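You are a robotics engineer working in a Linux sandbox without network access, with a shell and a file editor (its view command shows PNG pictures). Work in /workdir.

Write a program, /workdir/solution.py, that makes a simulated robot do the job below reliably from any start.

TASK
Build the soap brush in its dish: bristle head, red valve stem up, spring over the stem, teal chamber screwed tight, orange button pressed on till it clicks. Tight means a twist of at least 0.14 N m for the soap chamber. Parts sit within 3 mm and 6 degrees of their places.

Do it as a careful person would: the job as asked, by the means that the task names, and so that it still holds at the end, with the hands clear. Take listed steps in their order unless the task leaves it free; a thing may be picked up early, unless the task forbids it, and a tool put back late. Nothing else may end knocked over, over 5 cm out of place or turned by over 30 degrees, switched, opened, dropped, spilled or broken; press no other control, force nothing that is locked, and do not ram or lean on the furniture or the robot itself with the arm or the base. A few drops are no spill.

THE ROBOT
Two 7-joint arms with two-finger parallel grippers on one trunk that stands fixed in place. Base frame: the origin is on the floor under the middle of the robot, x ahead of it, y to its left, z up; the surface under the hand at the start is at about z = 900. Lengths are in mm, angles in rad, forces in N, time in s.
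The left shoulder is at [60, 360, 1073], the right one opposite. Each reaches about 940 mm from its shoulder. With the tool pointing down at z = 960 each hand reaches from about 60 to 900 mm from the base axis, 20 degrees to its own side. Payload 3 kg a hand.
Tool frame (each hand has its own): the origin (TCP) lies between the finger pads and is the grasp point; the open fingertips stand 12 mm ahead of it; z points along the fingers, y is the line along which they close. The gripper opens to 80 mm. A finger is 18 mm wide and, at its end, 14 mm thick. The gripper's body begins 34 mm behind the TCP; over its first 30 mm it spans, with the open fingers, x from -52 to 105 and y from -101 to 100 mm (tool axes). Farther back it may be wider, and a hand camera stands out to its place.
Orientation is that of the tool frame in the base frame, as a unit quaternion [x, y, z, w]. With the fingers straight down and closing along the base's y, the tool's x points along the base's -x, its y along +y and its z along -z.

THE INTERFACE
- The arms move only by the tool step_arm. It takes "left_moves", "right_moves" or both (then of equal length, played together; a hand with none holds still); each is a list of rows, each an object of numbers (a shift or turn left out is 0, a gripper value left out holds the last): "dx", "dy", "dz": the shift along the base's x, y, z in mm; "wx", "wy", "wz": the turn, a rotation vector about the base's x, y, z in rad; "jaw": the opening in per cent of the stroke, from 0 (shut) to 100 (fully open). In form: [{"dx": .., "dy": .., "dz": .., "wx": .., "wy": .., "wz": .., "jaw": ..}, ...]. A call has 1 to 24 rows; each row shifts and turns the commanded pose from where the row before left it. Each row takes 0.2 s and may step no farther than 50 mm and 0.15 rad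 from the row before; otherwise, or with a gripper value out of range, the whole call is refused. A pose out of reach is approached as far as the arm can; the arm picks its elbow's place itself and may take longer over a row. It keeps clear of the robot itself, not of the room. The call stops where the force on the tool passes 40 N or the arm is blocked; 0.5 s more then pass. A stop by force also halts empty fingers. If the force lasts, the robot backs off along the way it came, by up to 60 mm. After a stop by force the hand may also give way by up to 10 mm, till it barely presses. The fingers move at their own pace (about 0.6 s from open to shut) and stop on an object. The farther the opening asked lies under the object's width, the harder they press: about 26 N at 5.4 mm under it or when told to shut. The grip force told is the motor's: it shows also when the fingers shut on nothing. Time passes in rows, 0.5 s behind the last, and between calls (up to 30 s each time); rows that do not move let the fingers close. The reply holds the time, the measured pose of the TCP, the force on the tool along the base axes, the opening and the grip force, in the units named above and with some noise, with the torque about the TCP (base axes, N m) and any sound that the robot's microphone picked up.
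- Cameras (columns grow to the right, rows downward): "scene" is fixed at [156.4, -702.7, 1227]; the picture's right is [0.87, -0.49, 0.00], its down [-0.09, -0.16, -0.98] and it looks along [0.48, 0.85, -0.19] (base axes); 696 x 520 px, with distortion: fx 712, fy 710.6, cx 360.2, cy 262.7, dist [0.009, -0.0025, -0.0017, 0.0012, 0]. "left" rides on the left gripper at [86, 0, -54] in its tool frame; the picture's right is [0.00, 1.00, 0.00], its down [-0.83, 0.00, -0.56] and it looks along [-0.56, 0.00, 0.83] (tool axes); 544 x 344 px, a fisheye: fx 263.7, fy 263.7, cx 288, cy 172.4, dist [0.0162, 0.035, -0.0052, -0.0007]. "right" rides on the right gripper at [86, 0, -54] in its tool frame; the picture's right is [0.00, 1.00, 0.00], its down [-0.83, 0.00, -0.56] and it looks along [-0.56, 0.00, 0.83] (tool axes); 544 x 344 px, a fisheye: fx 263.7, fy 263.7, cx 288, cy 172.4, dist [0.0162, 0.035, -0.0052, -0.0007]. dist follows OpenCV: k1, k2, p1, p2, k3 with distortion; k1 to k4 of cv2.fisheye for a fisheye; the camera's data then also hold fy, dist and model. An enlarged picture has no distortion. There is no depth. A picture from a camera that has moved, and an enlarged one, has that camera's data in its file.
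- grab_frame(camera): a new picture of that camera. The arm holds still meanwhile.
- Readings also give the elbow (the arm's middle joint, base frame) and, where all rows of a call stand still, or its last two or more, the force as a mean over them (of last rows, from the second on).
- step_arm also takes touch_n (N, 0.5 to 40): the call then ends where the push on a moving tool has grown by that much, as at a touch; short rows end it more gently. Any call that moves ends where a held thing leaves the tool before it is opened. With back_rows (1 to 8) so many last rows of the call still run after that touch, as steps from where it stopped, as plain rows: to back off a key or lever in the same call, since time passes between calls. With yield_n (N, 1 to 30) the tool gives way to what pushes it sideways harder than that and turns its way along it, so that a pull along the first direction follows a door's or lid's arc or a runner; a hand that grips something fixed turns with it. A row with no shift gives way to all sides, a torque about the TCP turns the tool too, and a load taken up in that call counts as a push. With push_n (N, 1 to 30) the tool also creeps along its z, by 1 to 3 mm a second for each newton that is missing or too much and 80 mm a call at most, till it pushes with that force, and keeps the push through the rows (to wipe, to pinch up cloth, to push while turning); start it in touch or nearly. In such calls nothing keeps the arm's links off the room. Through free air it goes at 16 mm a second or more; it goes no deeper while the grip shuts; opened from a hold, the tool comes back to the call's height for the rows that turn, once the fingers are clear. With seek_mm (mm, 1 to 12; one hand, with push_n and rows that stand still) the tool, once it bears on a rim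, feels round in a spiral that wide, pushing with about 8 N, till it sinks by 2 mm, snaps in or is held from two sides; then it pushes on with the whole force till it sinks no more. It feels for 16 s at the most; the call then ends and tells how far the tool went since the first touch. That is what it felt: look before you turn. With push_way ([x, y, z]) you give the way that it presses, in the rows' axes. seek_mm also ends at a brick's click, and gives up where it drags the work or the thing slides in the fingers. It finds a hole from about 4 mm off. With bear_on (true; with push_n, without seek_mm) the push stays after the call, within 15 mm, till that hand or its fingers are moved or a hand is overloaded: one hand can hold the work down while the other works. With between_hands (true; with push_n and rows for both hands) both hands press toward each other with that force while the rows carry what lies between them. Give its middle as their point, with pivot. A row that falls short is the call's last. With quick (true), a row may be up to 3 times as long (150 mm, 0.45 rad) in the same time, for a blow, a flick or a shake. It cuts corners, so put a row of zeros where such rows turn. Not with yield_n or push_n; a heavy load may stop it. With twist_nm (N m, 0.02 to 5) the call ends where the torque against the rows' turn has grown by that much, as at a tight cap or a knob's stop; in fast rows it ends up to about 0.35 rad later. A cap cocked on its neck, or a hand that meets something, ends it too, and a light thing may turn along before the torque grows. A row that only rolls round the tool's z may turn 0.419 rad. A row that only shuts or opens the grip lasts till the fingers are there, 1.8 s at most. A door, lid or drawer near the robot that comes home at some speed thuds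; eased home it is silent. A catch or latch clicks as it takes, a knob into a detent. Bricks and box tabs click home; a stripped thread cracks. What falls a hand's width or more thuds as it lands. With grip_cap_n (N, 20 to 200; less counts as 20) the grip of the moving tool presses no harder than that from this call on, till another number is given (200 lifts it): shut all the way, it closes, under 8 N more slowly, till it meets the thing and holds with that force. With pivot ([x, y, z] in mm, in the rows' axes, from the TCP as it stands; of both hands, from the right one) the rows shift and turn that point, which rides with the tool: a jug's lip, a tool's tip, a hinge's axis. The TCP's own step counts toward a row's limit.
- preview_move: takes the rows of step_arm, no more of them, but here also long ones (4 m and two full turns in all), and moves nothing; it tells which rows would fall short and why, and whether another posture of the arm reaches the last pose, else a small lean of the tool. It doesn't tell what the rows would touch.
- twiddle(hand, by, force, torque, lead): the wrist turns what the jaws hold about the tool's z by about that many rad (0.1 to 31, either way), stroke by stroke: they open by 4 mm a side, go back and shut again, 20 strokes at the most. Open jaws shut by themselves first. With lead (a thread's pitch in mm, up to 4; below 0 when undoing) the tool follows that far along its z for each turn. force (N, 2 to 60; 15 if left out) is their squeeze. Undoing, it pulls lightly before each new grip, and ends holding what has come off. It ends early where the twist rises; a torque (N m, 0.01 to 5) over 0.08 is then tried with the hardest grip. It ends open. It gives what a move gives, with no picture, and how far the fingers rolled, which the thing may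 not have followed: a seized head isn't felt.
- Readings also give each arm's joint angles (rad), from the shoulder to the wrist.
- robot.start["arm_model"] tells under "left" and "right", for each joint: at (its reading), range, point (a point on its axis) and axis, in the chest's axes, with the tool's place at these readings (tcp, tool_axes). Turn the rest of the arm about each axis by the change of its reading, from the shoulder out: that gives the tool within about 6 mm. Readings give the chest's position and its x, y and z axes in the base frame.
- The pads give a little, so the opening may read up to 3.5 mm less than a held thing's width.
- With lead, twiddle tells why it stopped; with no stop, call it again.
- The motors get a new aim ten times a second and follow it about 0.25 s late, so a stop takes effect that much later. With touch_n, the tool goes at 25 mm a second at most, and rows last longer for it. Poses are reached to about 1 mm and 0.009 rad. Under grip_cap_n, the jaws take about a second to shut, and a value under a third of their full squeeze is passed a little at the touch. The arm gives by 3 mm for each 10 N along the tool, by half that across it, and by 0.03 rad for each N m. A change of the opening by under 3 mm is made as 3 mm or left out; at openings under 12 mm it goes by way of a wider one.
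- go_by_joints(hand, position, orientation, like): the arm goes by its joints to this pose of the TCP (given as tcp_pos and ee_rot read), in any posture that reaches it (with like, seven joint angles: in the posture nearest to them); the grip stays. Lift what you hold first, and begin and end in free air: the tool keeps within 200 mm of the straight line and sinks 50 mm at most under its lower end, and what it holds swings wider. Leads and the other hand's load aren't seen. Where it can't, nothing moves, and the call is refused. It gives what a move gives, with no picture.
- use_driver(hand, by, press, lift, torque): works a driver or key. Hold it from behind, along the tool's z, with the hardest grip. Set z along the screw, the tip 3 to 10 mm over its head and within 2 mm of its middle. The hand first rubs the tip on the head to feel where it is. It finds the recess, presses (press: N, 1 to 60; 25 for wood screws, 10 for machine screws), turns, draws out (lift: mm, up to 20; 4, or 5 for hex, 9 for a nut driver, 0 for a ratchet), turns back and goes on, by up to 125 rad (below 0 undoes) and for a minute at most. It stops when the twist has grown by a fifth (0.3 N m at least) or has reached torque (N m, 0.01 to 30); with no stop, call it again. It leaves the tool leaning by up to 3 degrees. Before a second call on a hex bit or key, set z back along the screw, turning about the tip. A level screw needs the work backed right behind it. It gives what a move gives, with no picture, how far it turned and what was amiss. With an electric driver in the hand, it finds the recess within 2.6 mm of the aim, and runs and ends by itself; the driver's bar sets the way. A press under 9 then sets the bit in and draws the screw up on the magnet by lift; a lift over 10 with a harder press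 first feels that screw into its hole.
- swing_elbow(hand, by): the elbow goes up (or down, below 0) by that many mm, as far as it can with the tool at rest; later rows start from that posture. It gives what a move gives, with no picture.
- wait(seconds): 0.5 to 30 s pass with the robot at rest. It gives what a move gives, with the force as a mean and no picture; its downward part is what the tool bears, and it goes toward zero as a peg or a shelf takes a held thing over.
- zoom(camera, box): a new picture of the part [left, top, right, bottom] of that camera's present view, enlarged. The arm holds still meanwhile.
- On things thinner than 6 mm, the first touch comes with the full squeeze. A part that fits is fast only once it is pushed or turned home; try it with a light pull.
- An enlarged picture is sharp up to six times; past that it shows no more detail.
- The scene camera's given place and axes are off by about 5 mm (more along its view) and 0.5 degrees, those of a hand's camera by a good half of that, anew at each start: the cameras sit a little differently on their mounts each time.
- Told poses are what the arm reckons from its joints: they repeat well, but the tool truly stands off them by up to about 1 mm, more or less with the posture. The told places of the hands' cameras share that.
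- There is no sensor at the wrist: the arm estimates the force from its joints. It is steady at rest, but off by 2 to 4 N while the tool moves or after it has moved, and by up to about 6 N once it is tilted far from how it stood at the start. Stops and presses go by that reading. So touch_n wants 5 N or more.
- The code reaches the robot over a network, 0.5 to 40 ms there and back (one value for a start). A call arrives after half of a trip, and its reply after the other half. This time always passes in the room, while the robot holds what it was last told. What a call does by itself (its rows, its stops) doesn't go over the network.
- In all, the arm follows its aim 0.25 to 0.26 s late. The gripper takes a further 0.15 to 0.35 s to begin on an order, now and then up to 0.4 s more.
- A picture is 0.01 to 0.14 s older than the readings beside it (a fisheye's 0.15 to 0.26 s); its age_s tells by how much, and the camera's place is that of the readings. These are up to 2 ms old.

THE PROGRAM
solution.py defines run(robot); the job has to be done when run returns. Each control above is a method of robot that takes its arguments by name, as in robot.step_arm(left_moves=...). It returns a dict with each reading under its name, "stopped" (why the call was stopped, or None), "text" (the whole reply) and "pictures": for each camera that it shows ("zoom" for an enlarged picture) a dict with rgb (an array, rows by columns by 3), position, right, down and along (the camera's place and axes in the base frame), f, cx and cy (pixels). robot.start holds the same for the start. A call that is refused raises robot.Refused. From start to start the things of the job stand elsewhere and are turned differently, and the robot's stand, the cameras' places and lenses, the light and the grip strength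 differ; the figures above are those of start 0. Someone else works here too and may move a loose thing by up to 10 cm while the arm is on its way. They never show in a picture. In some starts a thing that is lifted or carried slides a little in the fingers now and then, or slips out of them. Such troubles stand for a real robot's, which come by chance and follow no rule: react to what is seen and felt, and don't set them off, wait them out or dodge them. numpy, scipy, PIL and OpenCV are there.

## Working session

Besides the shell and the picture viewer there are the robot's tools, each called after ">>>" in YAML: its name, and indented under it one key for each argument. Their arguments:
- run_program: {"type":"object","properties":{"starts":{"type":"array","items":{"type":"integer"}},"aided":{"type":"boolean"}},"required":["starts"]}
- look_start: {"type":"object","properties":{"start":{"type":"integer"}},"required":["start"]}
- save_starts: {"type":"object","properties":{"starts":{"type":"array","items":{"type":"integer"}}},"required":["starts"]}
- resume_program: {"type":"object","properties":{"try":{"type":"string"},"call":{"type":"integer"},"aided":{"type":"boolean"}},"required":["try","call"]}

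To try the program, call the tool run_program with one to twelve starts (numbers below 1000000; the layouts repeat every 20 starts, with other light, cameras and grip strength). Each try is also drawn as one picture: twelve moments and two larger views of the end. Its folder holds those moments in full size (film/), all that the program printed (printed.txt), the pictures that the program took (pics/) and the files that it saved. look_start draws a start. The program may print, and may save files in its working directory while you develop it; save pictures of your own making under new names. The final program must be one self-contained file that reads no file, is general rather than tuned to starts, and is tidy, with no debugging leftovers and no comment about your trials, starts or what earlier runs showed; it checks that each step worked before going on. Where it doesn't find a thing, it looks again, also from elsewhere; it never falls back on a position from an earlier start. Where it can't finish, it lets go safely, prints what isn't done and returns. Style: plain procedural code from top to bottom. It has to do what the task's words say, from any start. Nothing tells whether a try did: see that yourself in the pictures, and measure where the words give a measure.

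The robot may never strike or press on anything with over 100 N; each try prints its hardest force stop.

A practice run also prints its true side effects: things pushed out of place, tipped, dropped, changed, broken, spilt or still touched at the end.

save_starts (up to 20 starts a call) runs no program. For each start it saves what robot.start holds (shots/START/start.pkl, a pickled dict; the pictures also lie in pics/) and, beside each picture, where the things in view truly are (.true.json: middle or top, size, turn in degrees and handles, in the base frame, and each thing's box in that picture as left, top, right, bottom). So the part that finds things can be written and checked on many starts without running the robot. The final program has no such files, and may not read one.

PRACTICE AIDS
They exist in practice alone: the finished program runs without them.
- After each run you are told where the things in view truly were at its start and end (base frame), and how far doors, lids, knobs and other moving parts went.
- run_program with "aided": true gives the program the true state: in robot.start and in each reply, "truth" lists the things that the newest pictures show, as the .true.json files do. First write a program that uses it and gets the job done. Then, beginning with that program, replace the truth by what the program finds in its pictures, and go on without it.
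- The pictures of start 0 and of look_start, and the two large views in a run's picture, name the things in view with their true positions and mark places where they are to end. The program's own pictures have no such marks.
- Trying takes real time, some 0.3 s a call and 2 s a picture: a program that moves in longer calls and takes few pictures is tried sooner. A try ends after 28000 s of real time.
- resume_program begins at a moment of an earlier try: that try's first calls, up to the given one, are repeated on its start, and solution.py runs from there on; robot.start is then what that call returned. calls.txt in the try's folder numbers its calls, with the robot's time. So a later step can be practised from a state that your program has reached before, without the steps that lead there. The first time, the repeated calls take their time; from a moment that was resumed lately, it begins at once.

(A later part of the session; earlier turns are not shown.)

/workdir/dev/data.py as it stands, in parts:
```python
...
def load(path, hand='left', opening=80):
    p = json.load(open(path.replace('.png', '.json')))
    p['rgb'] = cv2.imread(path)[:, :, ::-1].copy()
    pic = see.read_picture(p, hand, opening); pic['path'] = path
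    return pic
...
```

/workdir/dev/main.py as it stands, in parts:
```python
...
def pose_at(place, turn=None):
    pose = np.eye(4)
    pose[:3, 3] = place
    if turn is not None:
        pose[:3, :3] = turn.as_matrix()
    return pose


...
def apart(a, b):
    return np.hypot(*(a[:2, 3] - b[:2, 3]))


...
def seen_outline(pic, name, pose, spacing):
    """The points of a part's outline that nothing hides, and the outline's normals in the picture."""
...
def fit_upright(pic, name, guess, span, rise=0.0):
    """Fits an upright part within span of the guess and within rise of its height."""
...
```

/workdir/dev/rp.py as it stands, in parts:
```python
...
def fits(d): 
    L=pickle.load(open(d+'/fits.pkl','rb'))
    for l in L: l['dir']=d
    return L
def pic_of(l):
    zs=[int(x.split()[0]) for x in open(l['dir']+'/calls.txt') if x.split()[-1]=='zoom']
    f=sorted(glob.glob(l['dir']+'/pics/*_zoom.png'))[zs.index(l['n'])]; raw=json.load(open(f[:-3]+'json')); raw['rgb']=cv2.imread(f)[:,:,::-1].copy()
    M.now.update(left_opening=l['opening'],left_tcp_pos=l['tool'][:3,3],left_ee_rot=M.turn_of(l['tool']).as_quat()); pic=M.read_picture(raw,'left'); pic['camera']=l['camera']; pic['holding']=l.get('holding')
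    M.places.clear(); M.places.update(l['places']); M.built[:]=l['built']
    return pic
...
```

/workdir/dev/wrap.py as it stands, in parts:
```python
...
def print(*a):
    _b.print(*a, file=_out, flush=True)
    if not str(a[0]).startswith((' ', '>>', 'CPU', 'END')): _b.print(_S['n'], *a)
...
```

>>> run_program:
  starts: [7,8,9,10,11,12,13]
  aided: true

```text
start 7: the program ran to its end; ended at 216 s after 155 calls; force stops 0; side effects: none; picture: runs/019_start7/film.png
truly, at the start (base frame, mm): brush dish middle [416.0, -70.0, 908.0], turned 63.0 degrees; bristle head middle [365.0, 55.0, 923.0], turned -175.0 degrees; brush valve middle [376.0, 163.0, 922.0], turned -7.0 degrees; valve spring middle [607.0, -131.0, 912.0], turned 65.0 degrees; soap chamber middle [558.0, -81.0, 926.0], turned 155.0 degrees; push button middle [508.0, -8.0, 912.0], turned -30.0 degrees; kitchen scale tare button middle [584.0, 119.0, 919.0], slid to -0.0 (shut 0.0, open 2.0); kitchen scale middle [601.0, 219.0, 909.0], turned -42.0 degrees; kitchen roll middle [749.0, 425.0, 1024.0], turned -45.0 degrees; milk jug middle [799.0, 269.0, 950.0], turned -135.0 degrees; dish cloth middle [755.0, 16.0, 904.0], its own corners [[621.0, 16.0, 903.0], [755.0, -117.0, 904.0], [886.0, 18.0, 903.0], [754.0, 146.0, 903.0]], 100% lying open; kitchen roll stand middle [749.0, 425.0, 1037.0], turned -45.0 degrees
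truly, at the end (base frame, mm): brush dish middle [417.0, -71.0, 908.0], turned 60.0 degrees; bristle head middle [417.0, -71.0, 928.0], turned 162.0 degrees; brush valve middle [416.0, -70.0, 961.0], turned -40.0 degrees; valve spring middle [416.0, -70.0, 969.0], turned 56.0 degrees; soap chamber middle [417.0, -71.0, 965.0], turned 129.0 degrees; push button middle [417.0, -71.0, 998.0], turned -72.0 degrees; kitchen scale tare button middle [584.0, 119.0, 919.0], slid to -0.0 (shut 0.0, open 2.0); kitchen scale middle [601.0, 219.0, 909.0], turned -42.0 degrees; dish cloth middle [755.0, 16.0, 904.0], its own corners [[621.0, 16.0, 903.0], [755.0, -117.0, 904.0], [886.0, 18.0, 903.0], [754.0, 146.0, 903.0]], 100% lying open
truly, parts that move: kitchen scale tare button slides from 0 (shut) to 2 (open) mm: -0 at the start, -0 to -0 on the way, -0 at the end; blender speed dial turns from 0 (shut) to 120 (open) degrees: 0 at the start, 0 to 0 on the way, 0 at the end; left crockery cupboard door turns from 0 (shut) to 100 (open) degrees: 0 at the start, 0 to 0 on the way, 0 at the end; dial turns from 0 (shut) to 355 (open) degrees: 0 at the start, 0 to 0 on the way, 0 at the end
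154 The brush is built.

start 8: the program ran to its end; ended at 254 s after 153 calls; force stops 0; side effects: none; picture: runs/019_start8/film.png
truly, at the start (base frame, mm): brush dish middle [581.0, -94.0, 908.0], turned 41.0 degrees; bristle head middle [461.0, 164.0, 923.0], turned 65.0 degrees; brush valve middle [458.0, 14.0, 922.0], turned -26.0 degrees; valve spring middle [629.0, 142.0, 912.0], turned -50.0 degrees; soap chamber middle [641.0, 4.0, 926.0], turned -97.0 degrees; push button middle [516.0, 56.0, 912.0], turned -147.0 degrees; kitchen scale tare button middle [655.0, 189.0, 919.0], slid to -0.0 (shut 0.0, open 2.0); kitchen scale middle [672.0, 290.0, 909.0], turned -42.0 degrees; dish cloth middle [825.0, 87.0, 904.0], its own corners [[692.0, 87.0, 903.0], [826.0, -46.0, 904.0], [957.0, 89.0, 903.0], [825.0, 217.0, 903.0]], 100% lying open; blender speed dial middle [931.0, 182.0, 985.0], turned to 0.0 degrees (shut 0.0, open 120.0); milk jug middle [870.0, 340.0, 950.0], turned -135.0 degrees; kitchen roll middle [820.0, 495.0, 1024.0], turned -45.0 degrees; blender jug middle [1015.0, 230.0, 1153.0], turned -45.0 degrees
truly, at the end (base frame, mm): brush dish middle [581.0, -93.0, 908.0], turned 36.0 degrees; bristle head middle [581.0, -93.0, 928.0], turned 124.0 degrees; brush valve middle [581.0, -93.0, 961.0], turned 64.0 degrees; valve spring middle [581.0, -94.0, 969.0], turned -55.0 degrees; soap chamber middle [581.0, -93.0, 965.0], turned 27.0 degrees; push button middle [581.0, -93.0, 998.0], turned -154.0 degrees; kitchen scale tare button middle [661.0, 197.0, 919.0], slid to -0.0 (shut 0.0, open 2.0); dish cloth middle [825.0, 87.0, 904.0], its own corners [[692.0, 87.0, 903.0], [826.0, -46.0, 904.0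], [957.0, 89.0, 903.0], [825.0, 217.0, 903.0]], 100% lying open; mug of coffee middle [972.0, -67.0, 947.0], turned -75.0 degrees
truly, parts that move: kitchen scale tare button slides from 0 (shut) to 2 (open) mm: -0 at the start, -0 to -0 on the way, -0 at the end; blender speed dial turns from 0 (shut) to 120 (open) degrees: 0 at the start, 0 to 0 on the way, 0 at the end; left crockery cupboard door turns from 0 (shut) to 100 (open) degrees: 0 at the start, 0 to 0 on the way, 0 at the end; dial turns from 0 (shut) to 355 (open) degrees: 0 at the start, 0 to 0 on the way, 0 at the end
57 Trying again: the fingers met something beside the spring.
152 The brush is built.

start 9: the program ran to its end; ended at 10 s after 4 calls; force stops 0; side effects: none; picture: runs/019_start9/film.png
truly, at the start (base frame, mm): brush dish middle [598.0, 73.0, 908.0], turned -81.0 degrees; bristle head middle [593.0, 185.0, 923.0], turned 57.0 degrees; brush valve middle [712.0, -33.0, 922.0], turned -178.0 degrees; valve spring middle [526.0, -5.0, 912.0], turned -4.0 degrees; soap chamber middle [585.0, -74.0, 926.0], turned -42.0 degrees; push button middle [708.0, 60.0, 912.0], turned 174.0 degrees; kitchen scale tare button middle [797.0, 70.0, 919.0], slid to -0.0 (shut 0.0, open 2.0); mug of coffee middle [840.0, -335.0, 947.0], turned -120.0 degrees; dish cloth middle [845.0, -123.0, 904.0], its own corners [[750.0, -28.0, 903.0], [751.0, -217.0, 904.0], [939.0, -214.0, 903.0], [937.0, -31.0, 903.0]], 100% lying open; kitchen scale middle [880.0, 130.0, 909.0], turned -87.0 degrees
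truly, at the end (base frame, mm): brush dish middle [598.0, 73.0, 908.0], turned -81.0 degrees; bristle head middle [593.0, 185.0, 923.0], turned 57.0 degrees; brush valve middle [712.0, -33.0, 922.0], turned -178.0 degrees; valve spring middle [526.0, -5.0, 912.0], turned -4.0 degrees; soap chamber middle [585.0, -74.0, 926.0], turned -42.0 degrees; push button middle [708.0, 60.0, 912.0], turned 174.0 degrees; kitchen scale tare button middle [797.0, 70.0, 919.0], slid to -0.0 (shut 0.0, open 2.0)
truly, parts that move: kitchen scale tare button slides from 0 (shut) to 2 (open) mm: -0 at the start, -0 to -0 on the way, -0 at the end
4 Trying again: no hand can get at the head.
4 Trying again: no hand can get at the head.
4 Trying again: no hand can get at the head.
4 Trying again: no hand can get at the head.
4 Trying again: no hand can get at the head.
4 Trying again: no hand can get at the head.
4 Not done: gave up on install('head', []).

start 10: the program ran to its end; ended at 202 s after 129 calls; force stops 0; side effects: none; picture: runs/019_start10/film.png
truly, at the start (base frame, mm): brush dish middle [407.0, 12.0, 908.0], turned -151.0 degrees; bristle head middle [365.0, 135.0, 923.0], turned -60.0 degrees; brush valve middle [320.0, 73.0, 922.0], turned 177.0 degrees; valve spring middle [588.0, 68.0, 912.0], turned -135.0 degrees; soap chamber middle [479.0, 155.0, 926.0], turned -126.0 degrees; push button middle [641.0, 15.0, 912.0], turned 99.0 degrees; kitchen scale middle [601.0, 290.0, 909.0], turned -42.0 degrees; kitchen scale tare button middle [584.0, 189.0, 919.0], slid to -0.0 (shut 0.0, open 2.0); knob middle [750.0, 495.0, 1175.0], turned -45.0 degrees; kitchen roll middle [750.0, 495.0, 1024.0], turned -45.0 degrees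; milk jug middle [799.0, 339.0, 950.0], turned -135.0 degrees; dish cloth middle [755.0, 86.0, 904.0], its own corners [[621.0, 86.0, 903.0], [755.0, -47.0, 904.0], [886.0, 89.0, 903.0], [755.0, 217.0, 903.0]], 100% lying open; kitchen roll stand middle [750.0, 495.0, 1037.0], turned -45.0 degrees
truly, at the end (base frame, mm): brush dish middle [408.0, 12.0, 908.0], turned -153.0 degrees; bristle head middle [409.0, 12.0, 928.0], turned -108.0 degrees; brush valve middle [409.0, 12.0, 961.0], turned 171.0 degrees; valve spring middle [409.0, 13.0, 969.0], turned 169.0 degrees; soap chamber middle [409.0, 12.0, 965.0], turned -146.0 degrees; push button middle [409.0, 12.0, 998.0], turned 39.0 degrees; kitchen scale tare button middle [584.0, 189.0, 919.0], slid to -0.0 (shut 0.0, open 2.0); kitchen scale middle [601.0, 290.0, 909.0], turned -42.0 degrees; dish cloth middle [755.0, 86.0, 904.0], its own corners [[621.0, 86.0, 903.0], [755.0, -47.0, 904.0], [886.0, 89.0, 903.0], [755.0, 217.0, 903.0]], 100% lying open
truly, parts that move: kitchen scale tare button slides from 0 (shut) to 2 (open) mm: -0 at the start, -0 to -0 on the way, -0 at the end; left crockery cupboard door turns from 0 (shut) to 100 (open) degrees: 0 at the start, 0 to 0 on the way, 0 at the end; blender speed dial turns from 0 (shut) to 120 (open) degrees: 0 at the start, 0 to 0 on the way, 0 at the end; dial turns from 0 (shut) to 355 (open) degrees: 0 at the start, 0 to 0 on the way, 0 at the end
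128 The brush is built.

start 11: the program ran to its end; ended at 236 s after 145 calls; force stops 0; side effects: none; picture: runs/019_start11/film.png
truly, at the start (base frame, mm): brush dish middle [418.0, 19.0, 908.0], turned 50.0 degrees; bristle head middle [303.0, 54.0, 923.0], turned 92.0 degrees; brush valve middle [526.0, -166.0, 922.0], turned 89.0 degrees; valve spring middle [586.0, -80.0, 912.0], turned -124.0 degrees; soap chamber middle [485.0, -61.0, 926.0], turned -129.0 degrees; push button middle [545.0, 37.0, 912.0], turned -155.0 degrees; kitchen scale tare button middle [584.0, 118.0, 919.0], slid to -0.0 (shut 0.0, open 2.0); kitchen scale middle [601.0, 219.0, 909.0], turned -42.0 degrees; knob middle [750.0, 424.0, 1175.0], turned -45.0 degrees; kitchen roll middle [750.0, 424.0, 1024.0], turned -45.0 degrees; milk jug middle [799.0, 269.0, 950.0], turned -135.0 degrees; blender speed dial middle [861.0, 111.0, 985.0], turned to 0.0 degrees (shut 0.0, open 120.0); blender jug middle [944.0, 159.0, 1153.0], turned -45.0 degrees; dish cloth middle [755.0, 16.0, 904.0], its own corners [[621.0, 16.0, 903.0], [755.0, -118.0, 904.0], [886.0, 18.0, 903.0], [755.0, 146.0, 903.0]], 100% lying open; kitchen roll stand middle [750.0, 424.0, 1037.0], turned -45.0 degrees; blender middle [926.0, 177.0, 975.0], turned -45.0 degrees
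truly, at the end (base frame, mm): brush dish middle [419.0, 19.0, 908.0], turned 46.0 degrees; bristle head middle [420.0, 18.0, 928.0], turned 59.0 degrees; brush valve middle [420.0, 18.0, 961.0], turned 54.0 degrees; valve spring middle [421.0, 18.0, 969.0], turned -152.0 degrees; soap chamber middle [420.0, 18.0, 965.0], turned 160.0 degrees; push button middle [420.0, 18.0, 998.0], turned -165.0 degrees; kitchen scale tare button middle [584.0, 118.0, 919.0], slid to -0.0 (shut 0.0, open 2.0); kitchen scale middle [601.0, 219.0, 909.0], turned -42.0 degrees; dish cloth middle [755.0, 16.0, 904.0], its own corners [[621.0, 16.0, 903.0], [755.0, -118.0, 904.0], [886.0, 18.0, 903.0], [755.0, 146.0, 903.0]], 100% lying open
truly, parts that move: kitchen scale tare button slides from 0 (shut) to 2 (open) mm: -0 at the start, -0 to -0 on the way, -0 at the end; blender speed dial turns from 0 (shut) to 120 (open) degrees: 0 at the start, 0 to 0 on the way, 0 at the end; dial turns from 0 (shut) to 355 (open) degrees: 0 at the start, 0 to 0 on the way, 0 at the end; left crockery cupboard door turns from 0 (shut) to 100 (open) degrees: 0 at the start, 0 to 0 on the way, 0 at the end
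144 The brush is built.

start 12: the program ran to its end; ended at 278 s after 174 calls; force stops 0; side effects: none; picture: runs/019_start12/film.png
truly, at the start (base frame, mm): brush dish middle [455.0, -39.0, 908.0], turned 122.0 degrees; bristle head middle [448.0, 156.0, 923.0], turned 49.0 degrees; brush valve middle [407.0, 34.0, 922.0], turned 62.0 degrees; valve spring middle [551.0, -104.0, 912.0], turned 18.0 degrees; soap chamber middle [633.0, -65.0, 926.0], turned -156.0 degrees; push button middle [564.0, 4.0, 912.0], turned 167.0 degrees; kitchen scale tare button middle [620.0, 154.0, 919.0], slid to -0.0 (shut 0.0, open 2.0); kitchen scale middle [636.0, 255.0, 909.0], turned -42.0 degrees; knob middle [785.0, 460.0, 1175.0], turned -45.0 degrees
truly, at the end (base frame, mm): brush dish middle [455.0, -39.0, 908.0], turned 121.0 degrees; bristle head middle [456.0, -39.0, 928.0], turned 1.0 degrees; brush valve middle [456.0, -39.0, 961.0], turned 27.0 degrees; valve spring middle [456.0, -39.0, 969.0], turned -76.0 degrees; soap chamber middle [456.0, -39.0, 965.0], turned 175.0 degrees; push button middle [455.0, -39.0, 998.0], turned 141.0 degrees; kitchen scale tare button middle [620.0, 154.0, 919.0], slid to -0.0 (shut 0.0, open 2.0); kitchen scale middle [636.0, 255.0, 909.0], turned -42.0 degrees; dish cloth middle [790.0, 51.0, 904.0], its own corners [[656.0, 51.0, 903.0], [790.0, -82.0, 904.0], [922.0, 53.0, 903.0], [790.0, 181.0, 903.0]], 100% lying open
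truly, parts that move: kitchen scale tare button slides from 0 (shut) to 2 (open) mm: -0 at the start, -0 to -0 on the way, -0 at the end; blender speed dial turns from 0 (shut) to 120 (open) degrees: 0 at the start, 0 to 0 on the way, 0 at the end; left crockery cupboard door turns from 0 (shut) to 100 (open) degrees: 0 at the start, 0 to 0 on the way, 0 at the end; dial turns from 0 (shut) to 355 (open) degrees: 0 at the start, 0 to 0 on the way, 0 at the end
173 The brush is built.

start 13: the program ran to its end; ended at 244 s after 146 calls; force stops 0; side effects: none; picture: runs/019_start13/film.png
truly, at the start (base frame, mm): brush dish middle [441.0, 141.0, 908.0], turned 154.0 degrees; bristle head middle [361.0, 218.0, 923.0], turned -177.0 degrees; brush valve middle [535.0, 79.0, 922.0], turned -63.0 degrees; valve spring middle [413.0, -28.0, 912.0], turned -49.0 degrees; soap chamber middle [571.0, -46.0, 926.0], turned -169.0 degrees; push button middle [461.0, -59.0, 912.0], turned 20.0 degrees; kitchen scale tare button middle [584.0, 189.0, 919.0], slid to -0.0 (shut 0.0, open 2.0); kitchen scale middle [601.0, 290.0, 909.0], turned -42.0 degrees; knob middle [750.0, 495.0, 1175.0], turned -45.0 degrees; dish cloth middle [755.0, 86.0, 904.0], its own corners [[621.0, 86.0, 903.0], [755.0, -47.0, 904.0], [886.0, 89.0, 903.0], [755.0, 217.0, 903.0]], 100% lying open
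truly, at the end (base frame, mm): brush dish middle [441.0, 141.0, 908.0], turned 152.0 degrees; bristle head middle [442.0, 141.0, 928.0], turned -180.0 degrees; brush valve middle [442.0, 141.0, 961.0], turned -61.0 degrees; valve spring middle [443.0, 141.0, 969.0], turned -18.0 degrees; soap chamber middle [442.0, 141.0, 965.0], turned -150.0 degrees; push button middle [442.0, 142.0, 998.0], turned 46.0 degrees; kitchen scale tare button middle [584.0, 189.0, 919.0], slid to -0.0 (shut 0.0, open 2.0); kitchen scale middle [601.0, 290.0, 909.0], turned -42.0 degrees; dish cloth middle [755.0, 86.0, 904.0], its own corners [[621.0, 86.0, 903.0], [755.0, -47.0, 904.0], [886.0, 89.0, 903.0], [755.0, 217.0, 903.0]], 100% lying open; kitchen roll middle [750.0, 495.0, 1024.0], turned -45.0 degrees
truly, parts that move: kitchen scale tare button slides from 0 (shut) to 2 (open) mm: -0 at the start, -0 to -0 on the way, -0 at the end; blender speed dial turns from 0 (shut) to 120 (open) degrees: 0 at the start, 0 to 0 on the way, 0 at the end; dial turns from 0 (shut) to 355 (open) degrees: 0 at the start, 0 to 0 on the way, 0 at the end; left crockery cupboard door turns from 0 (shut) to 100 (open) degrees: 0 at the start, 0 to 0 on the way, 0 at the end
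50 Trying again: the spring was not where it had been seen.
123 Trying again: the button was not where it had been seen.
145 The brush is built.
```

```bash
cd /workdir; for d in runs/019*; do echo $d; tail -n 1 $d/log.txt; grep -h "fit_held\|HEARD" $d/log.txt | grep -v "HEARD snap" | cut -c1-150; done
```

```text
runs/019_start10
END dish[408 12 900-916 t0] head[409 12 905-951 t0] valve[409 12 939-983 t0] spring[409 13 957-981 t0] chamber[409 12 939-991 t0] button[409 12 986-1010 t0]
   24   fit_held head q0.43 [406.7 12.2 937.9 t0.1] true [407 12 938-984 t0] held [-0.5 -0.1 33. ] guess [-0.5  0.1 33. ] 0.1s
   39   fit_held valve q0.42 [407.1 12.1 972.6 t0.1] true [407 12 973-1017 t0] held [ 0.4 -0.1 35.2] guess [ 0.4  0.  35.3] 0.1s
   53   fit_held spring q0.47 [406.9 11.9 1004.7 t0.1] true [407 12 1005-1029 t0] held [ 0.6 -0.1 21.2] guess [ 0.6 -0.  21. ] 0.0s
   68   fit_held chamber q0.39 [407.0 11.8 1004.2 t0.2] true [407 12 1004-1057 t0] held [ 0.1 -0.2 32.1] guess [ 0.1 -0.  31.9] 0.1s
  116   fit_held button q0.58 [408.3 12.8 1013.3 t0.3] true [409 12 1013-1036 t0] held [ 0.1 -0.1 18.3] guess [ 0.1 -0.  19. ] 0.1s
runs/019_start11
END dish[419 19 900-916 t0] head[420 18 905-951 t0] valve[420 18 939-983 t0] spring[421 18 957-981 t0] chamber[420 18 939-991 t0] button[420 18 986-1010 t0]
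   38   fit_held head q0.39 [418.2 18.1 937.7 t0.2] true [419 18 938-984 t0] held [-0.1 -0.2 34. ] guess [-0.1 -0.1 33.7] 0.1s
   53   fit_held valve q0.46 [419.1 17.5 972.9 t0.2] true [419 18 973-1017 t0] held [-0.6 -0.2 35. ] guess [-0.6 -0.  34.9] 0.1s
   67   fit_held spring q0.42 [419.1 18.2 1004.5 t0.4] true [419 19 1005-1029 t0] held [-0.1 -0.1 20.8] guess [-0.1 -0.  20.6] 0.0s
   82   fit_held chamber q0.38 [418.5 18.2 1004.1 t0.1] true [419 18 1004-1057 t0] held [ 0.1 -0.1 31.6] guess [ 0.1 -0.  31.4] 0.1s
  132   fit_held button q0.58 [418.3 19.1 1014.1 t1.1] true [419 18 1013-1037 t0] held [ 1.5 -0.  18.4] guess [-0.1 -0.1 19.2] 0.3s
runs/019_start12
END dish[455 -39 900-916 t0] head[456 -39 905-951 t0] valve[456 -39 939-983 t0] spring[456 -39 957-981 t0] chamber[456 -39 939-991 t0] button[455 -39 986-1010 t0]
   47   fit_held head q0.42 [454.8 -39.7 938.2 t0.3] true [455 -39 938-984 t0] held [ 0.4 -0.4 32.5] guess [ 0.4 -0.  32.7] 0.2s
   62   fit_held valve q0.43 [455.2 -39.3 974.2 t0.4] true [456 -39 973-1018 t1] held [ 0.8 -0.3 35. ] guess [ 0.8  0.2 35.7] 0.1s
   76   fit_held spring q0.46 [454.4 -38.6 1004.9 t0.1] true [454 -38 1005-1029 t0] held [-0.5 -0.3 20.9] guess [-0.5 -0.  20.8] 0.0s
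   91   fit_held chamber q0.43 [455.0 -39.2 1005.0 t0.0] true [455 -39 1005-1057 t0] held [-0.3 -0.4 31.7] guess [-0.3 -0.1 32. ] 0.1s
  150   fit_held button q0.68 [452.0 -39.2 1014.5 t1.1] true [453 -39 1013-1037 t0] held [ 1.8 -0.4 18. ] guess [ 0.1 -0.2 19.2] 0.3s
runs/019_start13
END dish[441 141 900-916 t0] head[442 141 905-951 t0] valve[442 141 939-983 t0] spring[443 141 957-981 t0] chamber[442 141 939-991 t0] button[442 142 986-1010 t0]
   23   fit_held head q0.56 [440.3 141.3 938.3 t0.1] true [441 141 938-985 t0] held [-0.   0.2 33. ] guess [-0.  -0.1 33.1] 0.1s
   38   fit_held valve q0.58 [440.9 140.9 973.7 t0.2] true [441 141 973-1018 t0] held [-0.3  0.1 34. ] guess [-0.3 -0.  34.6] 0.1s
   60   fit_held spring q0.50 [441.6 141.2 1005.3 t0.2] true [442 141 1005-1029 t0] held [-0.3  0.3 20.9] guess [-0.3  0.  20.7] 0.0s
   75   fit_held chamber q0.61 [442.0 140.5 1004.5 t0.0] true [442 140 1005-1057 t0] held [ 0.2  0.1 31.9] guess [ 0.2 -0.1 31.8] 0.1s
  133   fit_held button q0.59 [441.7 141.1 1013.2 t0.2] true [442 141 1013-1037 t0] held [ 0.3  0.  18.6] guess [ 0.3 -0.  18.9] 0.0s
runs/019_start7
END dish[417 -71 900-916 t0] head[417 -71 905-951 t0] valve[416 -70 939-983 t0] spring[416 -70 957-981 t0] chamber[417 -71 939-991 t0] button[417 -71 986-1010 t0]
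   47   fit_held head q0.33 [416.1 -70.3 938.2 t0.2] true [416 -71 938-985 t0] held [ 0.2  0.1 33.3] guess [ 0.2 -0.  33.3] 1.3s
   62   fit_held valve q0.42 [416.7 -70.4 972.3 t0.3] true [416 -71 972-1017 t0] held [-0.1  0.  34.3] guess [-0.1 -0.  34.4] 0.1s
   76   fit_held spring q0.48 [416.5 -71.1 1005.1 t0.2] true [416 -71 1005-1029 t0] held [-2.5  0.  19.9] guess [-2.5  0.  19.7] 0.0s
   91   fit_held chamber q0.31 [416.5 -70.4 1005.1 t0.5] true [416 -71 1005-1057 t0] held [ 0.5  0.1 31.4] guess [ 0.5  0.  31.6] 1.2s
  142   fit_held button q0.55 [417.6 -70.3 1014.0 t0.3] true [417 -71 1014-1038 t1] held [-0.1  0.1 18.4] guess [-0.1 -0.  19.1] 0.0s
runs/019_start8
END dish[581 -93 900-916 t0] head[581 -93 905-951 t0] valve[581 -93 939-983 t0] spring[581 -94 957-981 t0] chamber[581 -93 939-991 t0] button[581 -93 986-1010 t0]
   32   fit_held head q0.39 [580.7 -94.6 938.4 t0.1] true [581 -94 938-984 t0] held [ 0.1 -0.2 32.7] guess [ 0.1 -0.1 32.8] 0.1s
   47   fit_held valve q0.49 [581.0 -93.8 973.2 t0.0] true [581 -94 973-1017 t0] held [-0.4 -0.2 34.7] guess [-0.4 -0.1 34.9] 0.1s
   69   fit_held spring q0.45 [580.2 -93.0 1005.5 t0.0] true [581 -93 1006-1030 t0] held [ 0.2 -0.  20.5] guess [ 0.2  0.1 20.6] 0.0s
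   84   fit_held chamber q0.45 [580.8 -94.6 1004.8 t0.1] true [581 -94 1005-1057 t0] held [-0.   0.  32.1] guess [-0.   0.1 32.2] 0.1s
   88   fit_held chamber q0.45 [580.2 -94.5 1004.7 t0.3] true [581 -94 1004-1057 t0] held [-0.   0.  32.1] guess [-0.   0.  32.1] 0.1s
  140   fit_held button q0.62 [579.7 -92.3 1014.1 t1.1] true [581 -93 1013-1037 t0] held [ 1.2 -0.1 17.8] guess [-0.2  0.1 18.8] 0.4s
runs/019_start9
END dish[598 73 900-916 t0] head[593 185 900-946 t0] valve[712 -33 900-944 t0] spring[526 -5 900-924 t0] chamber[585 -74 900-952 t0] button[708 60 900-923 t0]
```

```bash
cd /workdir && head -12 runs/019_start9/log.txt | cut -c1-150; echo; awk '/pick spring/{f=1} f' runs/019_start8/log.txt | head -20 | cut -c1-150; echo; grep "spot\|fit_up" runs/019_start7/log.txt | cut -c1-120; grep -B8 -A3 Trying runs/019_start13/log.txt | cut -c1-130; python3 dev/rp.py runs/019_start9 3f:head 4f:spring runs/019_start8 55f runs/019_start7 47f:head 91f:chamber 91f:head
```

```text
>> search
    1 t2 r n9  [ 379.8 -439.4 1219.6] yaw0 lean0.0 o80.0 F[-0.4 -1.5 -0.8] Tz0.0  
    2 t5 l n9  [ 497.4   64.3 1140.4] yaw-34 lean0.2 o80.0 F[ 0.1  0.5 -0.5] Tz-0.04  
    3   spot dish q0.48 [600.7 75.0 903.6 t0.0] true [598 73 900-916 t0]  1.7s
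    3   spot valve q0.68 [714.6 -29.5 904.4 t0.0] true [712 -33 900-944 t0]  0.2s
    3   spot spring q0.69 [531.9 -6.3 897.4 t0.0] true [526 -5 900-924 t0]  0.4s
    3   spot chamber q0.62 [589.0 -72.6 902.3 t0.0] true [585 -74 900-952 t0]  0.9s
    3   spot button q0.84 [709.7 62.4 905.1 t0.0] true [708 60 900-923 t0]  0.2s
    4   spot head q0.46 [908.0 54.6 898.5 t0.0] true [593 185 900-946 t0]  1.8s
>> pick head
Trying again: no hand can get at the head.
>> pick head

>> pick spring
   53 t88 l n10  [ 625.9  140.8 1008.9] yaw-36 lean0.2 o32.3 F[-1.1  1.7  1.2] Tz-0.05  
   54 t89 l n4  [626.5 140.6 953.8] yaw-36 lean0.2 o32.3 F[-1.   0.2  1.4] Tz0.09  
   55   fit_upright spring q0.46 [629.1 141.3 900.0 t0.0] true [629 142 900-924 t0]  0.1s
   56 t90 l n3  [629.2 141.3 944.1] yaw-36 lean0.2 o32.3 F[-1.5  1.5  0.9] Tz-0.04  
   57 t92 l n5 {'touch_n': 7} [628.9 141.4 929.2] yaw-36 lean0.2 o32.3 F[-1.5  1.2  1.2] Tz0.0 STOP stopped in row 5 (left hand): the force on the too
Trying again: the fingers met something beside the spring.
   58 t94 l n1  [628.7 140.3 929.6] yaw-36 lean0.2 o79.4 F[-2.1 -1.7  1.3] Tz-0.12  
   59 t95 l n6  [ 629.3  141.3 1034.4] yaw-36 lean0.2 o79.7 F[ 1.1  1.6 -0.4] Tz-0.09  
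>> pick spring
   60 t96 l n1  [ 629.3  141.4 1034.4] yaw-36 lean0.2 o32.0 F[ 1.1  1.5 -0.3] Tz-0.09  
   61 t100 l n14  [ 629.4  141.5 1008.1] yaw54 lean0.4 o32.0 F[-0.9  0.5  1. ] Tz0.01  
   62 t101 l n4  [628.9 141.  953.7] yaw54 lean0.2 o32.0 F[ 0.1  2.  -0.6] Tz0.01  
   63   fit_upright spring q0.47 [628.7 141.3 900.0 t0.0] true [629 142 900-924 t0]  0.0s
   64 t102 l n3  [628.5 140.3 943.9] yaw54 lean0.3 o32.0 F[ 1.5  2.2 -0.8] Tz0.03  
   65 t104 l n5 {'touch_n': 7} [628.8 141.4 920.5] yaw54 lean0.3 o32.0 F[1.4 1.6 1. ] Tz0.01  
   66 t105 l n1  [628.8 141.4 920.6] yaw54 lean0.3 o13.8 F[1.4 1.7 0.9] Tz0.0  
>> put left spring 0.0
   67 t107 l n6  [ 628.6  141.8 1017.8] yaw54 lean0.3 o13.8 F[-0.7  0.5 -0.1] Tz0.0  
   68 t110 l n14  [ 580.4  -93.  1026. ] yaw-41 lean0.3 o13.8 F[-1.3  2.9  0.9] Tz0.0  

    3   spot dish q0.49 [419.5 -71.2 895.9 t0.0] true [416 -70 900-916 t0]  1.1s
    3   spot head q0.47 [367.9 53.7 900.6 t0.0] true [365 55 900-946 t0]  1.0s
    3   spot spring q0.47 [607.3 -129.5 899.1 t0.0] true [607 -131 900-924 t0]  0.1s
    3   spot chamber q0.42 [560.4 -81.4 896.1 t0.0] true [558 -81 900-952 t0]  0.4s
    3   spot button q0.76 [510.0 -8.0 897.5 t0.0] true [508 -8 900-923 t0]  0.2s
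    4   spot chamber q0.50 [559.8 -81.2 896.5 t0.0] true [558 -81 900-952 t0]  0.5s
    6   spot spring q0.66 [608.9 -131.3 896.5 t0.0] true [607 -131 900-924 t0]  0.2s
   22   spot valve q0.43 [376.1 158.7 897.3 t0.0] true [376 163 900-944 t0]  0.2s
   25   spot valve q0.46 [376.4 158.6 897.8 t0.0] true [376 163 900-944 t0]  0.3s
   33   fit_upright dish q0.58 [420.7 -69.8 894.7 t0.0] true [416 -70 900-916 t0]  0.5s
   35   fit_upright dish q0.54 [417.3 -74.3 894.6 t0.0] true [416 -70 900-916 t0]  0.5s
   37   fit_upright dish q0.54 [412.4 -72.3 894.8 t0.0] true [416 -70 900-916 t0]  0.5s
   40   fit_upright head q0.47 [364.6 54.9 900.0 t0.0] true [365 55 900-946 t0]  0.2s
   47   fit_upright dish q0.53 [416.4 -70.1 900.0 t0.0] true [416 -70 900-916 t0]  0.1s
   52   fit_upright head q0.49 [416.3 -69.9 905.1 t0.2] true [416 -70 905-951 t0]  0.3s
   56   fit_upright valve q0.57 [375.9 163.4 900.0 t0.0] true [376 163 900-944 t0]  0.1s
   62   fit_upright head q0.43 [416.4 -70.1 905.1 t0.2] true [416 -70 905-951 t0]  0.2s
   67   fit_upright valve q0.44 [416.1 -70.5 938.9 t0.2] true [416 -71 939-983 t0]  0.1s
   70   fit_upright spring q0.43 [606.9 -131.3 900.0 t0.0] true [607 -131 900-924 t0]  0.1s
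   76   fit_upright valve q0.46 [415.9 -70.2 938.9 t0.2] true [416 -71 939-983 t0]  0.1s
   81   fit_upright spring q0.48 [416.3 -70.6 956.6 t0.2] true [416 -71 957-981 t0]  0.1s
   85   fit_upright chamber q0.47 [557.8 -80.5 900.0 t0.0] true [558 -81 900-952 t0]  0.2s
   91   fit_upright head q0.33 [416.2 -69.9 905.1 t0.2] true [416 -70 905-951 t0]  0.2s
   96   fit_upright chamber q0.44 [417.0 -70.2 944.9 t0.4] true [417 -70 945-997 t0]  0.2s
   97   fit_upright chamber q0.45 [417.1 -70.3 944.9 t0.4] true [417 -70 945-997 t0]  0.3s
  130   fit_upright chamber q0.46 [416.6 -70.3 939.2 t0.4] true [416 -70 939-991 t0]  0.3s
  131   fit_upright dish q0.59 [416.8 -71.0 900.0 t0.0] true [417 -71 900-916 t0]  0.1s
  132   fit_upright chamber q0.44 [416.9 -70.4 939.2 t0.4] true [416 -70 939-991 t0]  0.2s
  136   fit_upright button q0.67 [507.9 -7.1 900.0 t0.0] true [508 -8 900-923 t0]  0.1s
  142   fit_upright chamber q0.43 [416.8 -70.2 939.2 t0.4] true [416 -70 939-991 t0]  0.1s
  147   fit_upright button q0.77 [416.9 -70.8 986.5 t0.2] true [417 -71 986-1010 t0]  0.1s
  148   fit_upright button q0.77 [416.9 -70.8 986.6 t0.2] true [417 -71 986-1010 t0]  0.1s
  153   fit_upright dish q0.58 [416.9 -71.0 900.0 t0.0] true [417 -71 900-916 t0]  0.1s
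  154   fit_upright chamber q0.41 [417.2 -70.8 939.2 t0.4] true [417 -71 939-991 t0]  0.1s
   44 t76 r n9  [ 417.8  -22.6 1009.2] yaw-1 lean0.5 o32.2 F[-0.8  0.   0.2] Tz0.02  
   45 t77 r n4  [417.9 -22.4 953.9] yaw-1 lean0.3 o32.2 F[-0.4 -0.5 -2. ] Tz-0.03  
   46   fit_upright spring q0.42 [413.0 -27.6 900.0 t0.0] true [413 -28 900-924 t0]  0.1s
>> search
   47 t79 r n1  [417.9 -22.4 954. ] yaw-1 lean0.3 o79.9 F[-0.4 -0.5 -2. ] Tz-0.02  
   48 t80 r n4  [ 418.4  -22.4 1009.2] yaw-1 lean0.3 o79.9 F[-2.2  0.9 -1.2] Tz-0.04  
   49 t83 r n8  [ 352.9  -84.1 1139.6] yaw44 lean0.2 o79.9 F[-1.   1.3 -1.9] Tz0.01  
   50   spot spring q0.72 [413.7 -27.3 899.4 t0.0] true [413 -28 900-924 t0]  0.3s
Trying again: the spring was not where it had been seen.
>> pick spring
   51 t84 r n1  [ 353.1  -84.  1139.7] yaw44 lean0.1 o31.8 F[-0.5  0.9 -1.3] Tz-0.02  
   52 t87 r n8  [ 414.1  -27.7 1009.4] yaw13 lean0.0 o31.8 F[ 0.  -0.3 -1. ] Tz0.09  
--
  117 t209 r n3  [ 464.2  -53.8 1017.4] yaw7 lean0.2 o60.3 F[-1.7  0.6 -0.1] Tz0.09  
  118 t211 r n5  [463.9 -54.  953.2] yaw7 lean0.2 o60.3 F[ 1.6 -0.9  0.7] Tz-0.05  
  119   fit_upright button q0.04 [451.0 -63.6 900.0 t0.0] true [509 -113 900-923 t0]  0.1s
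>> search
  120 t212 r n1  [463.8 -54.1 953.2] yaw7 lean0.2 o79.9 F[1.8 0.1 0.7] Tz-0.02  
  121 t214 r n5  [ 463.2  -54.3 1017.1] yaw7 lean0.2 o79.9 F[-0.6  2.  -2.3] Tz0.08  
  122 t216 r n8  [ 392.7 -108.7 1140.2] yaw37 lean0.0 o79.9 F[-0.4  0.8 -0.8] Tz-0.04  
  123   spot button q0.82 [508.4 -114.2 900.8 t0.0] true [509 -113 900-923 t0]  0.2s
Trying again: the button was not where it had been seen.
>> pick button
  124 t217 r n1  [ 392.6 -108.7 1140.4] yaw37 lean0.0 o59.9 F[-0.5  0.9 -0.7] Tz-0.05  
  125 t219 r n8  [ 508.6 -114.  1017.4] yaw29 lean0.2 o59.9 F[-1.4  0.9 -0.2] Tz-0.13  
```

View /tmp/a.png

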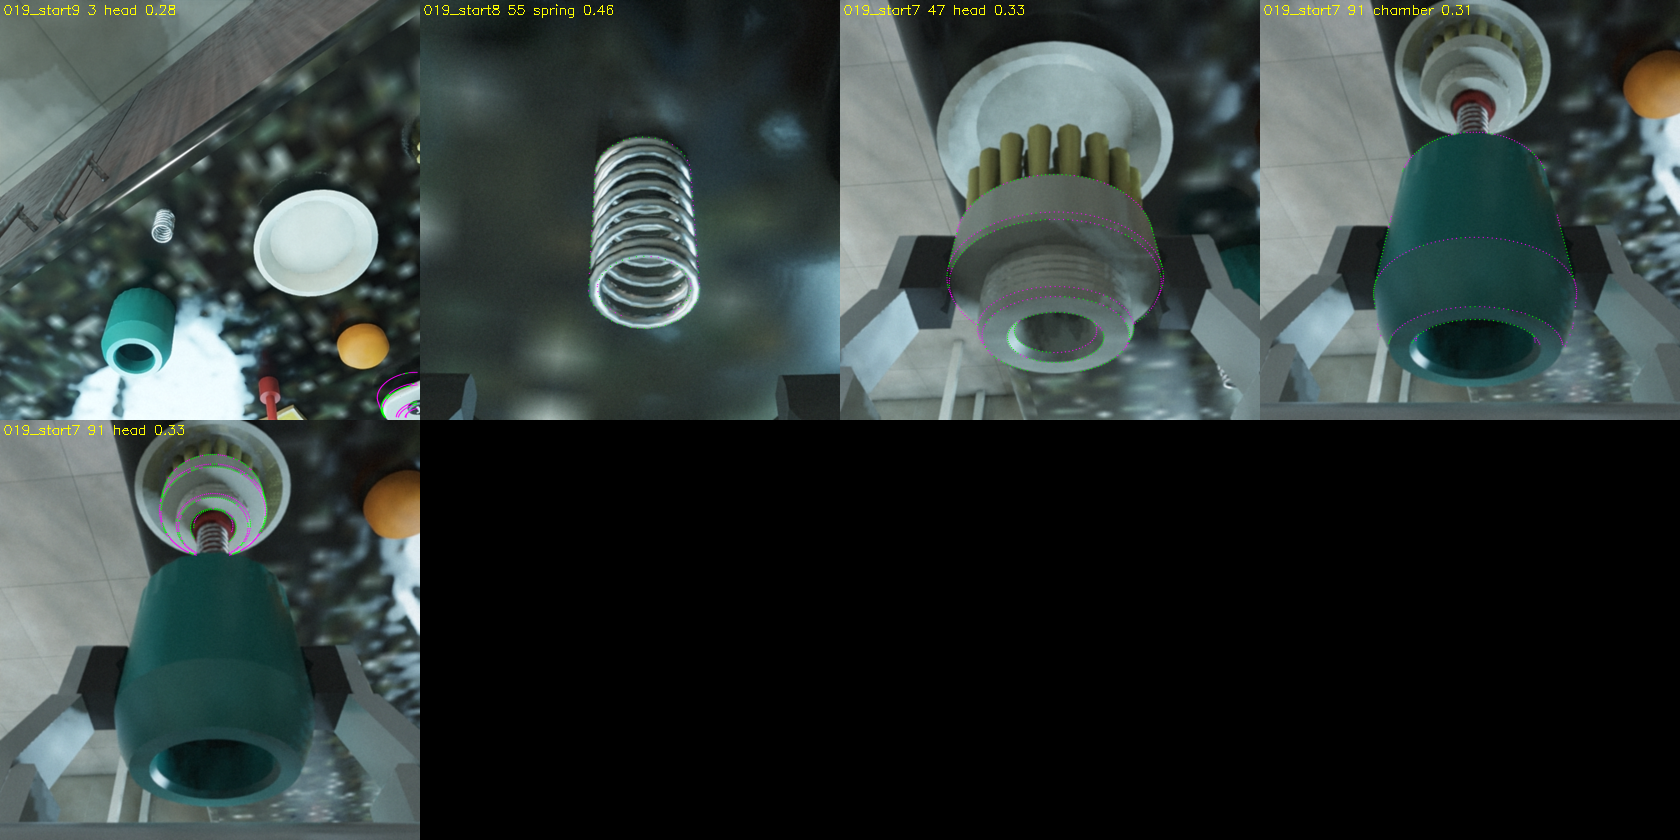

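```bash
cd /workdir
cat > dev/neg.py <<'E'
import sys,glob,pickle; sys.path.insert(0,'dev')
import numpy as np, main as M, rp
rng=np.random.default_rng(0); R={}
for d in sorted(glob.glob('runs/019*'))+['runs/018_start%d'%s for s in (0,2,3,5,6)]:
    for l in rp.fits(d):
        if l['f']!='fit_upright' or l['q']<.3: continue
        n=l['name']; R.setdefault((n,'pos'),[]).append(l['q'])
        if rng.random()>.5 and n in('dish','chamber'): continue
        p=rp.pic_of(l); full=len(M.seen_outline(p,n,l['pose'],1.0)[0])
        for k in range(3):
            a=rng.random()*6.28; g=M.pose_at(np.array([np.cos(a),np.sin(a),0])*rng.uniform(13,25))@l['pose']
            pose,q=M.fit_upright(p,n,g,8)
            if M.apart(pose,l['pose'])>3 and len(M.seen_outline(p,n,pose,1.0)[0])>.6*full: R.setdefault((n,'neg'),[]).append(q)
for k in sorted(R): print(k,len(R[k]),np.percentile(R[k],[0,5,50,95,100]))
E
time python3 dev/neg.py
python3 - <<'E'
import json,glob,numpy as np
N=['brush dish','bristle head','brush valve','valve spring','soap chamber','push button']
for s in range(20):
    T={}
    for f in glob.glob(f'/workdir/shots/{s}/pics/*.true.json'):
        for t in json.load(open(f))['things']: T[t['name']]=t
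    out=[]
    for n in N:
        if n not in T: continue
        c=np.array(T[n]['centre'][:2])
        for o,t in T.items():
            if o in N or 'size' not in t: continue
            a=np.radians(t.get('yaw',0)); d=c-t['centre'][:2]; d=np.array([d[0]*np.cos(a)+d[1]*np.sin(a),-d[0]*np.sin(a)+d[1]*np.cos(a)])
            g=np.linalg.norm(np.maximum(abs(d)-np.array(t['size'][:2])/2,0))
            top=t.get('foot_top_z',[0,0])[1]
            if top>905 and g<(60 if top<930 else 150): out.append(f"{n.split()[1]}-{o.split()[-1]}({top:.0f}) {g:.0f}")
        if 'kitchen scale tare button' in T and np.linalg.norm(c-T['kitchen scale tare button']['centre'][:2])<70: out.append(f"{n.split()[1]}-TARE {np.linalg.norm(c-T['kitchen scale tare button']['centre'][:2]):.0f}")
    print(s,'; '.join(out))
E
```

```text
('button', 'neg') 85 [0.   0.   0.05 0.18 0.22]
('button', 'pos') 31 [0.42 0.71 0.82 0.89 0.9 ]
('chamber', 'neg') 161 [0.01 0.02 0.05 0.12 0.22]
('chamber', 'pos') 88 [0.41 0.45 0.56 0.66 0.69]
('dish', 'neg') 103 [0.03 0.03 0.07 0.18 0.2 ]
('dish', 'pos') 83 [0.5  0.53 0.61 0.78 0.8 ]
('head', 'neg') 128 [0.02 0.03 0.07 0.13 0.15]
('head', 'pos') 45 [0.32 0.34 0.49 0.61 0.65]
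('spring', 'neg') 68 [0.03 0.07 0.11 0.21 0.24]
('spring', 'pos') 24 [0.42 0.43 0.48 0.56 0.57]
('valve', 'neg') 94 [0.03 0.06 0.09 0.2  0.23]
('valve', 'pos') 33 [0.44 0.46 0.57 0.73 0.76]
0 
1 valve-scale(918) 32; valve-TARE 61
2 
3 valve-scale(918) 34; button-scale(918) 49
4 
5 
6 head-scale(918) 57
7 
8 spring-scale(918) 29; spring-TARE 54
9 
10 
11 
12 
13 
14 
15 
16 
17 
18 
19 
real	1m9.705s
user	1m9.481s
sys	0m0.689s
```

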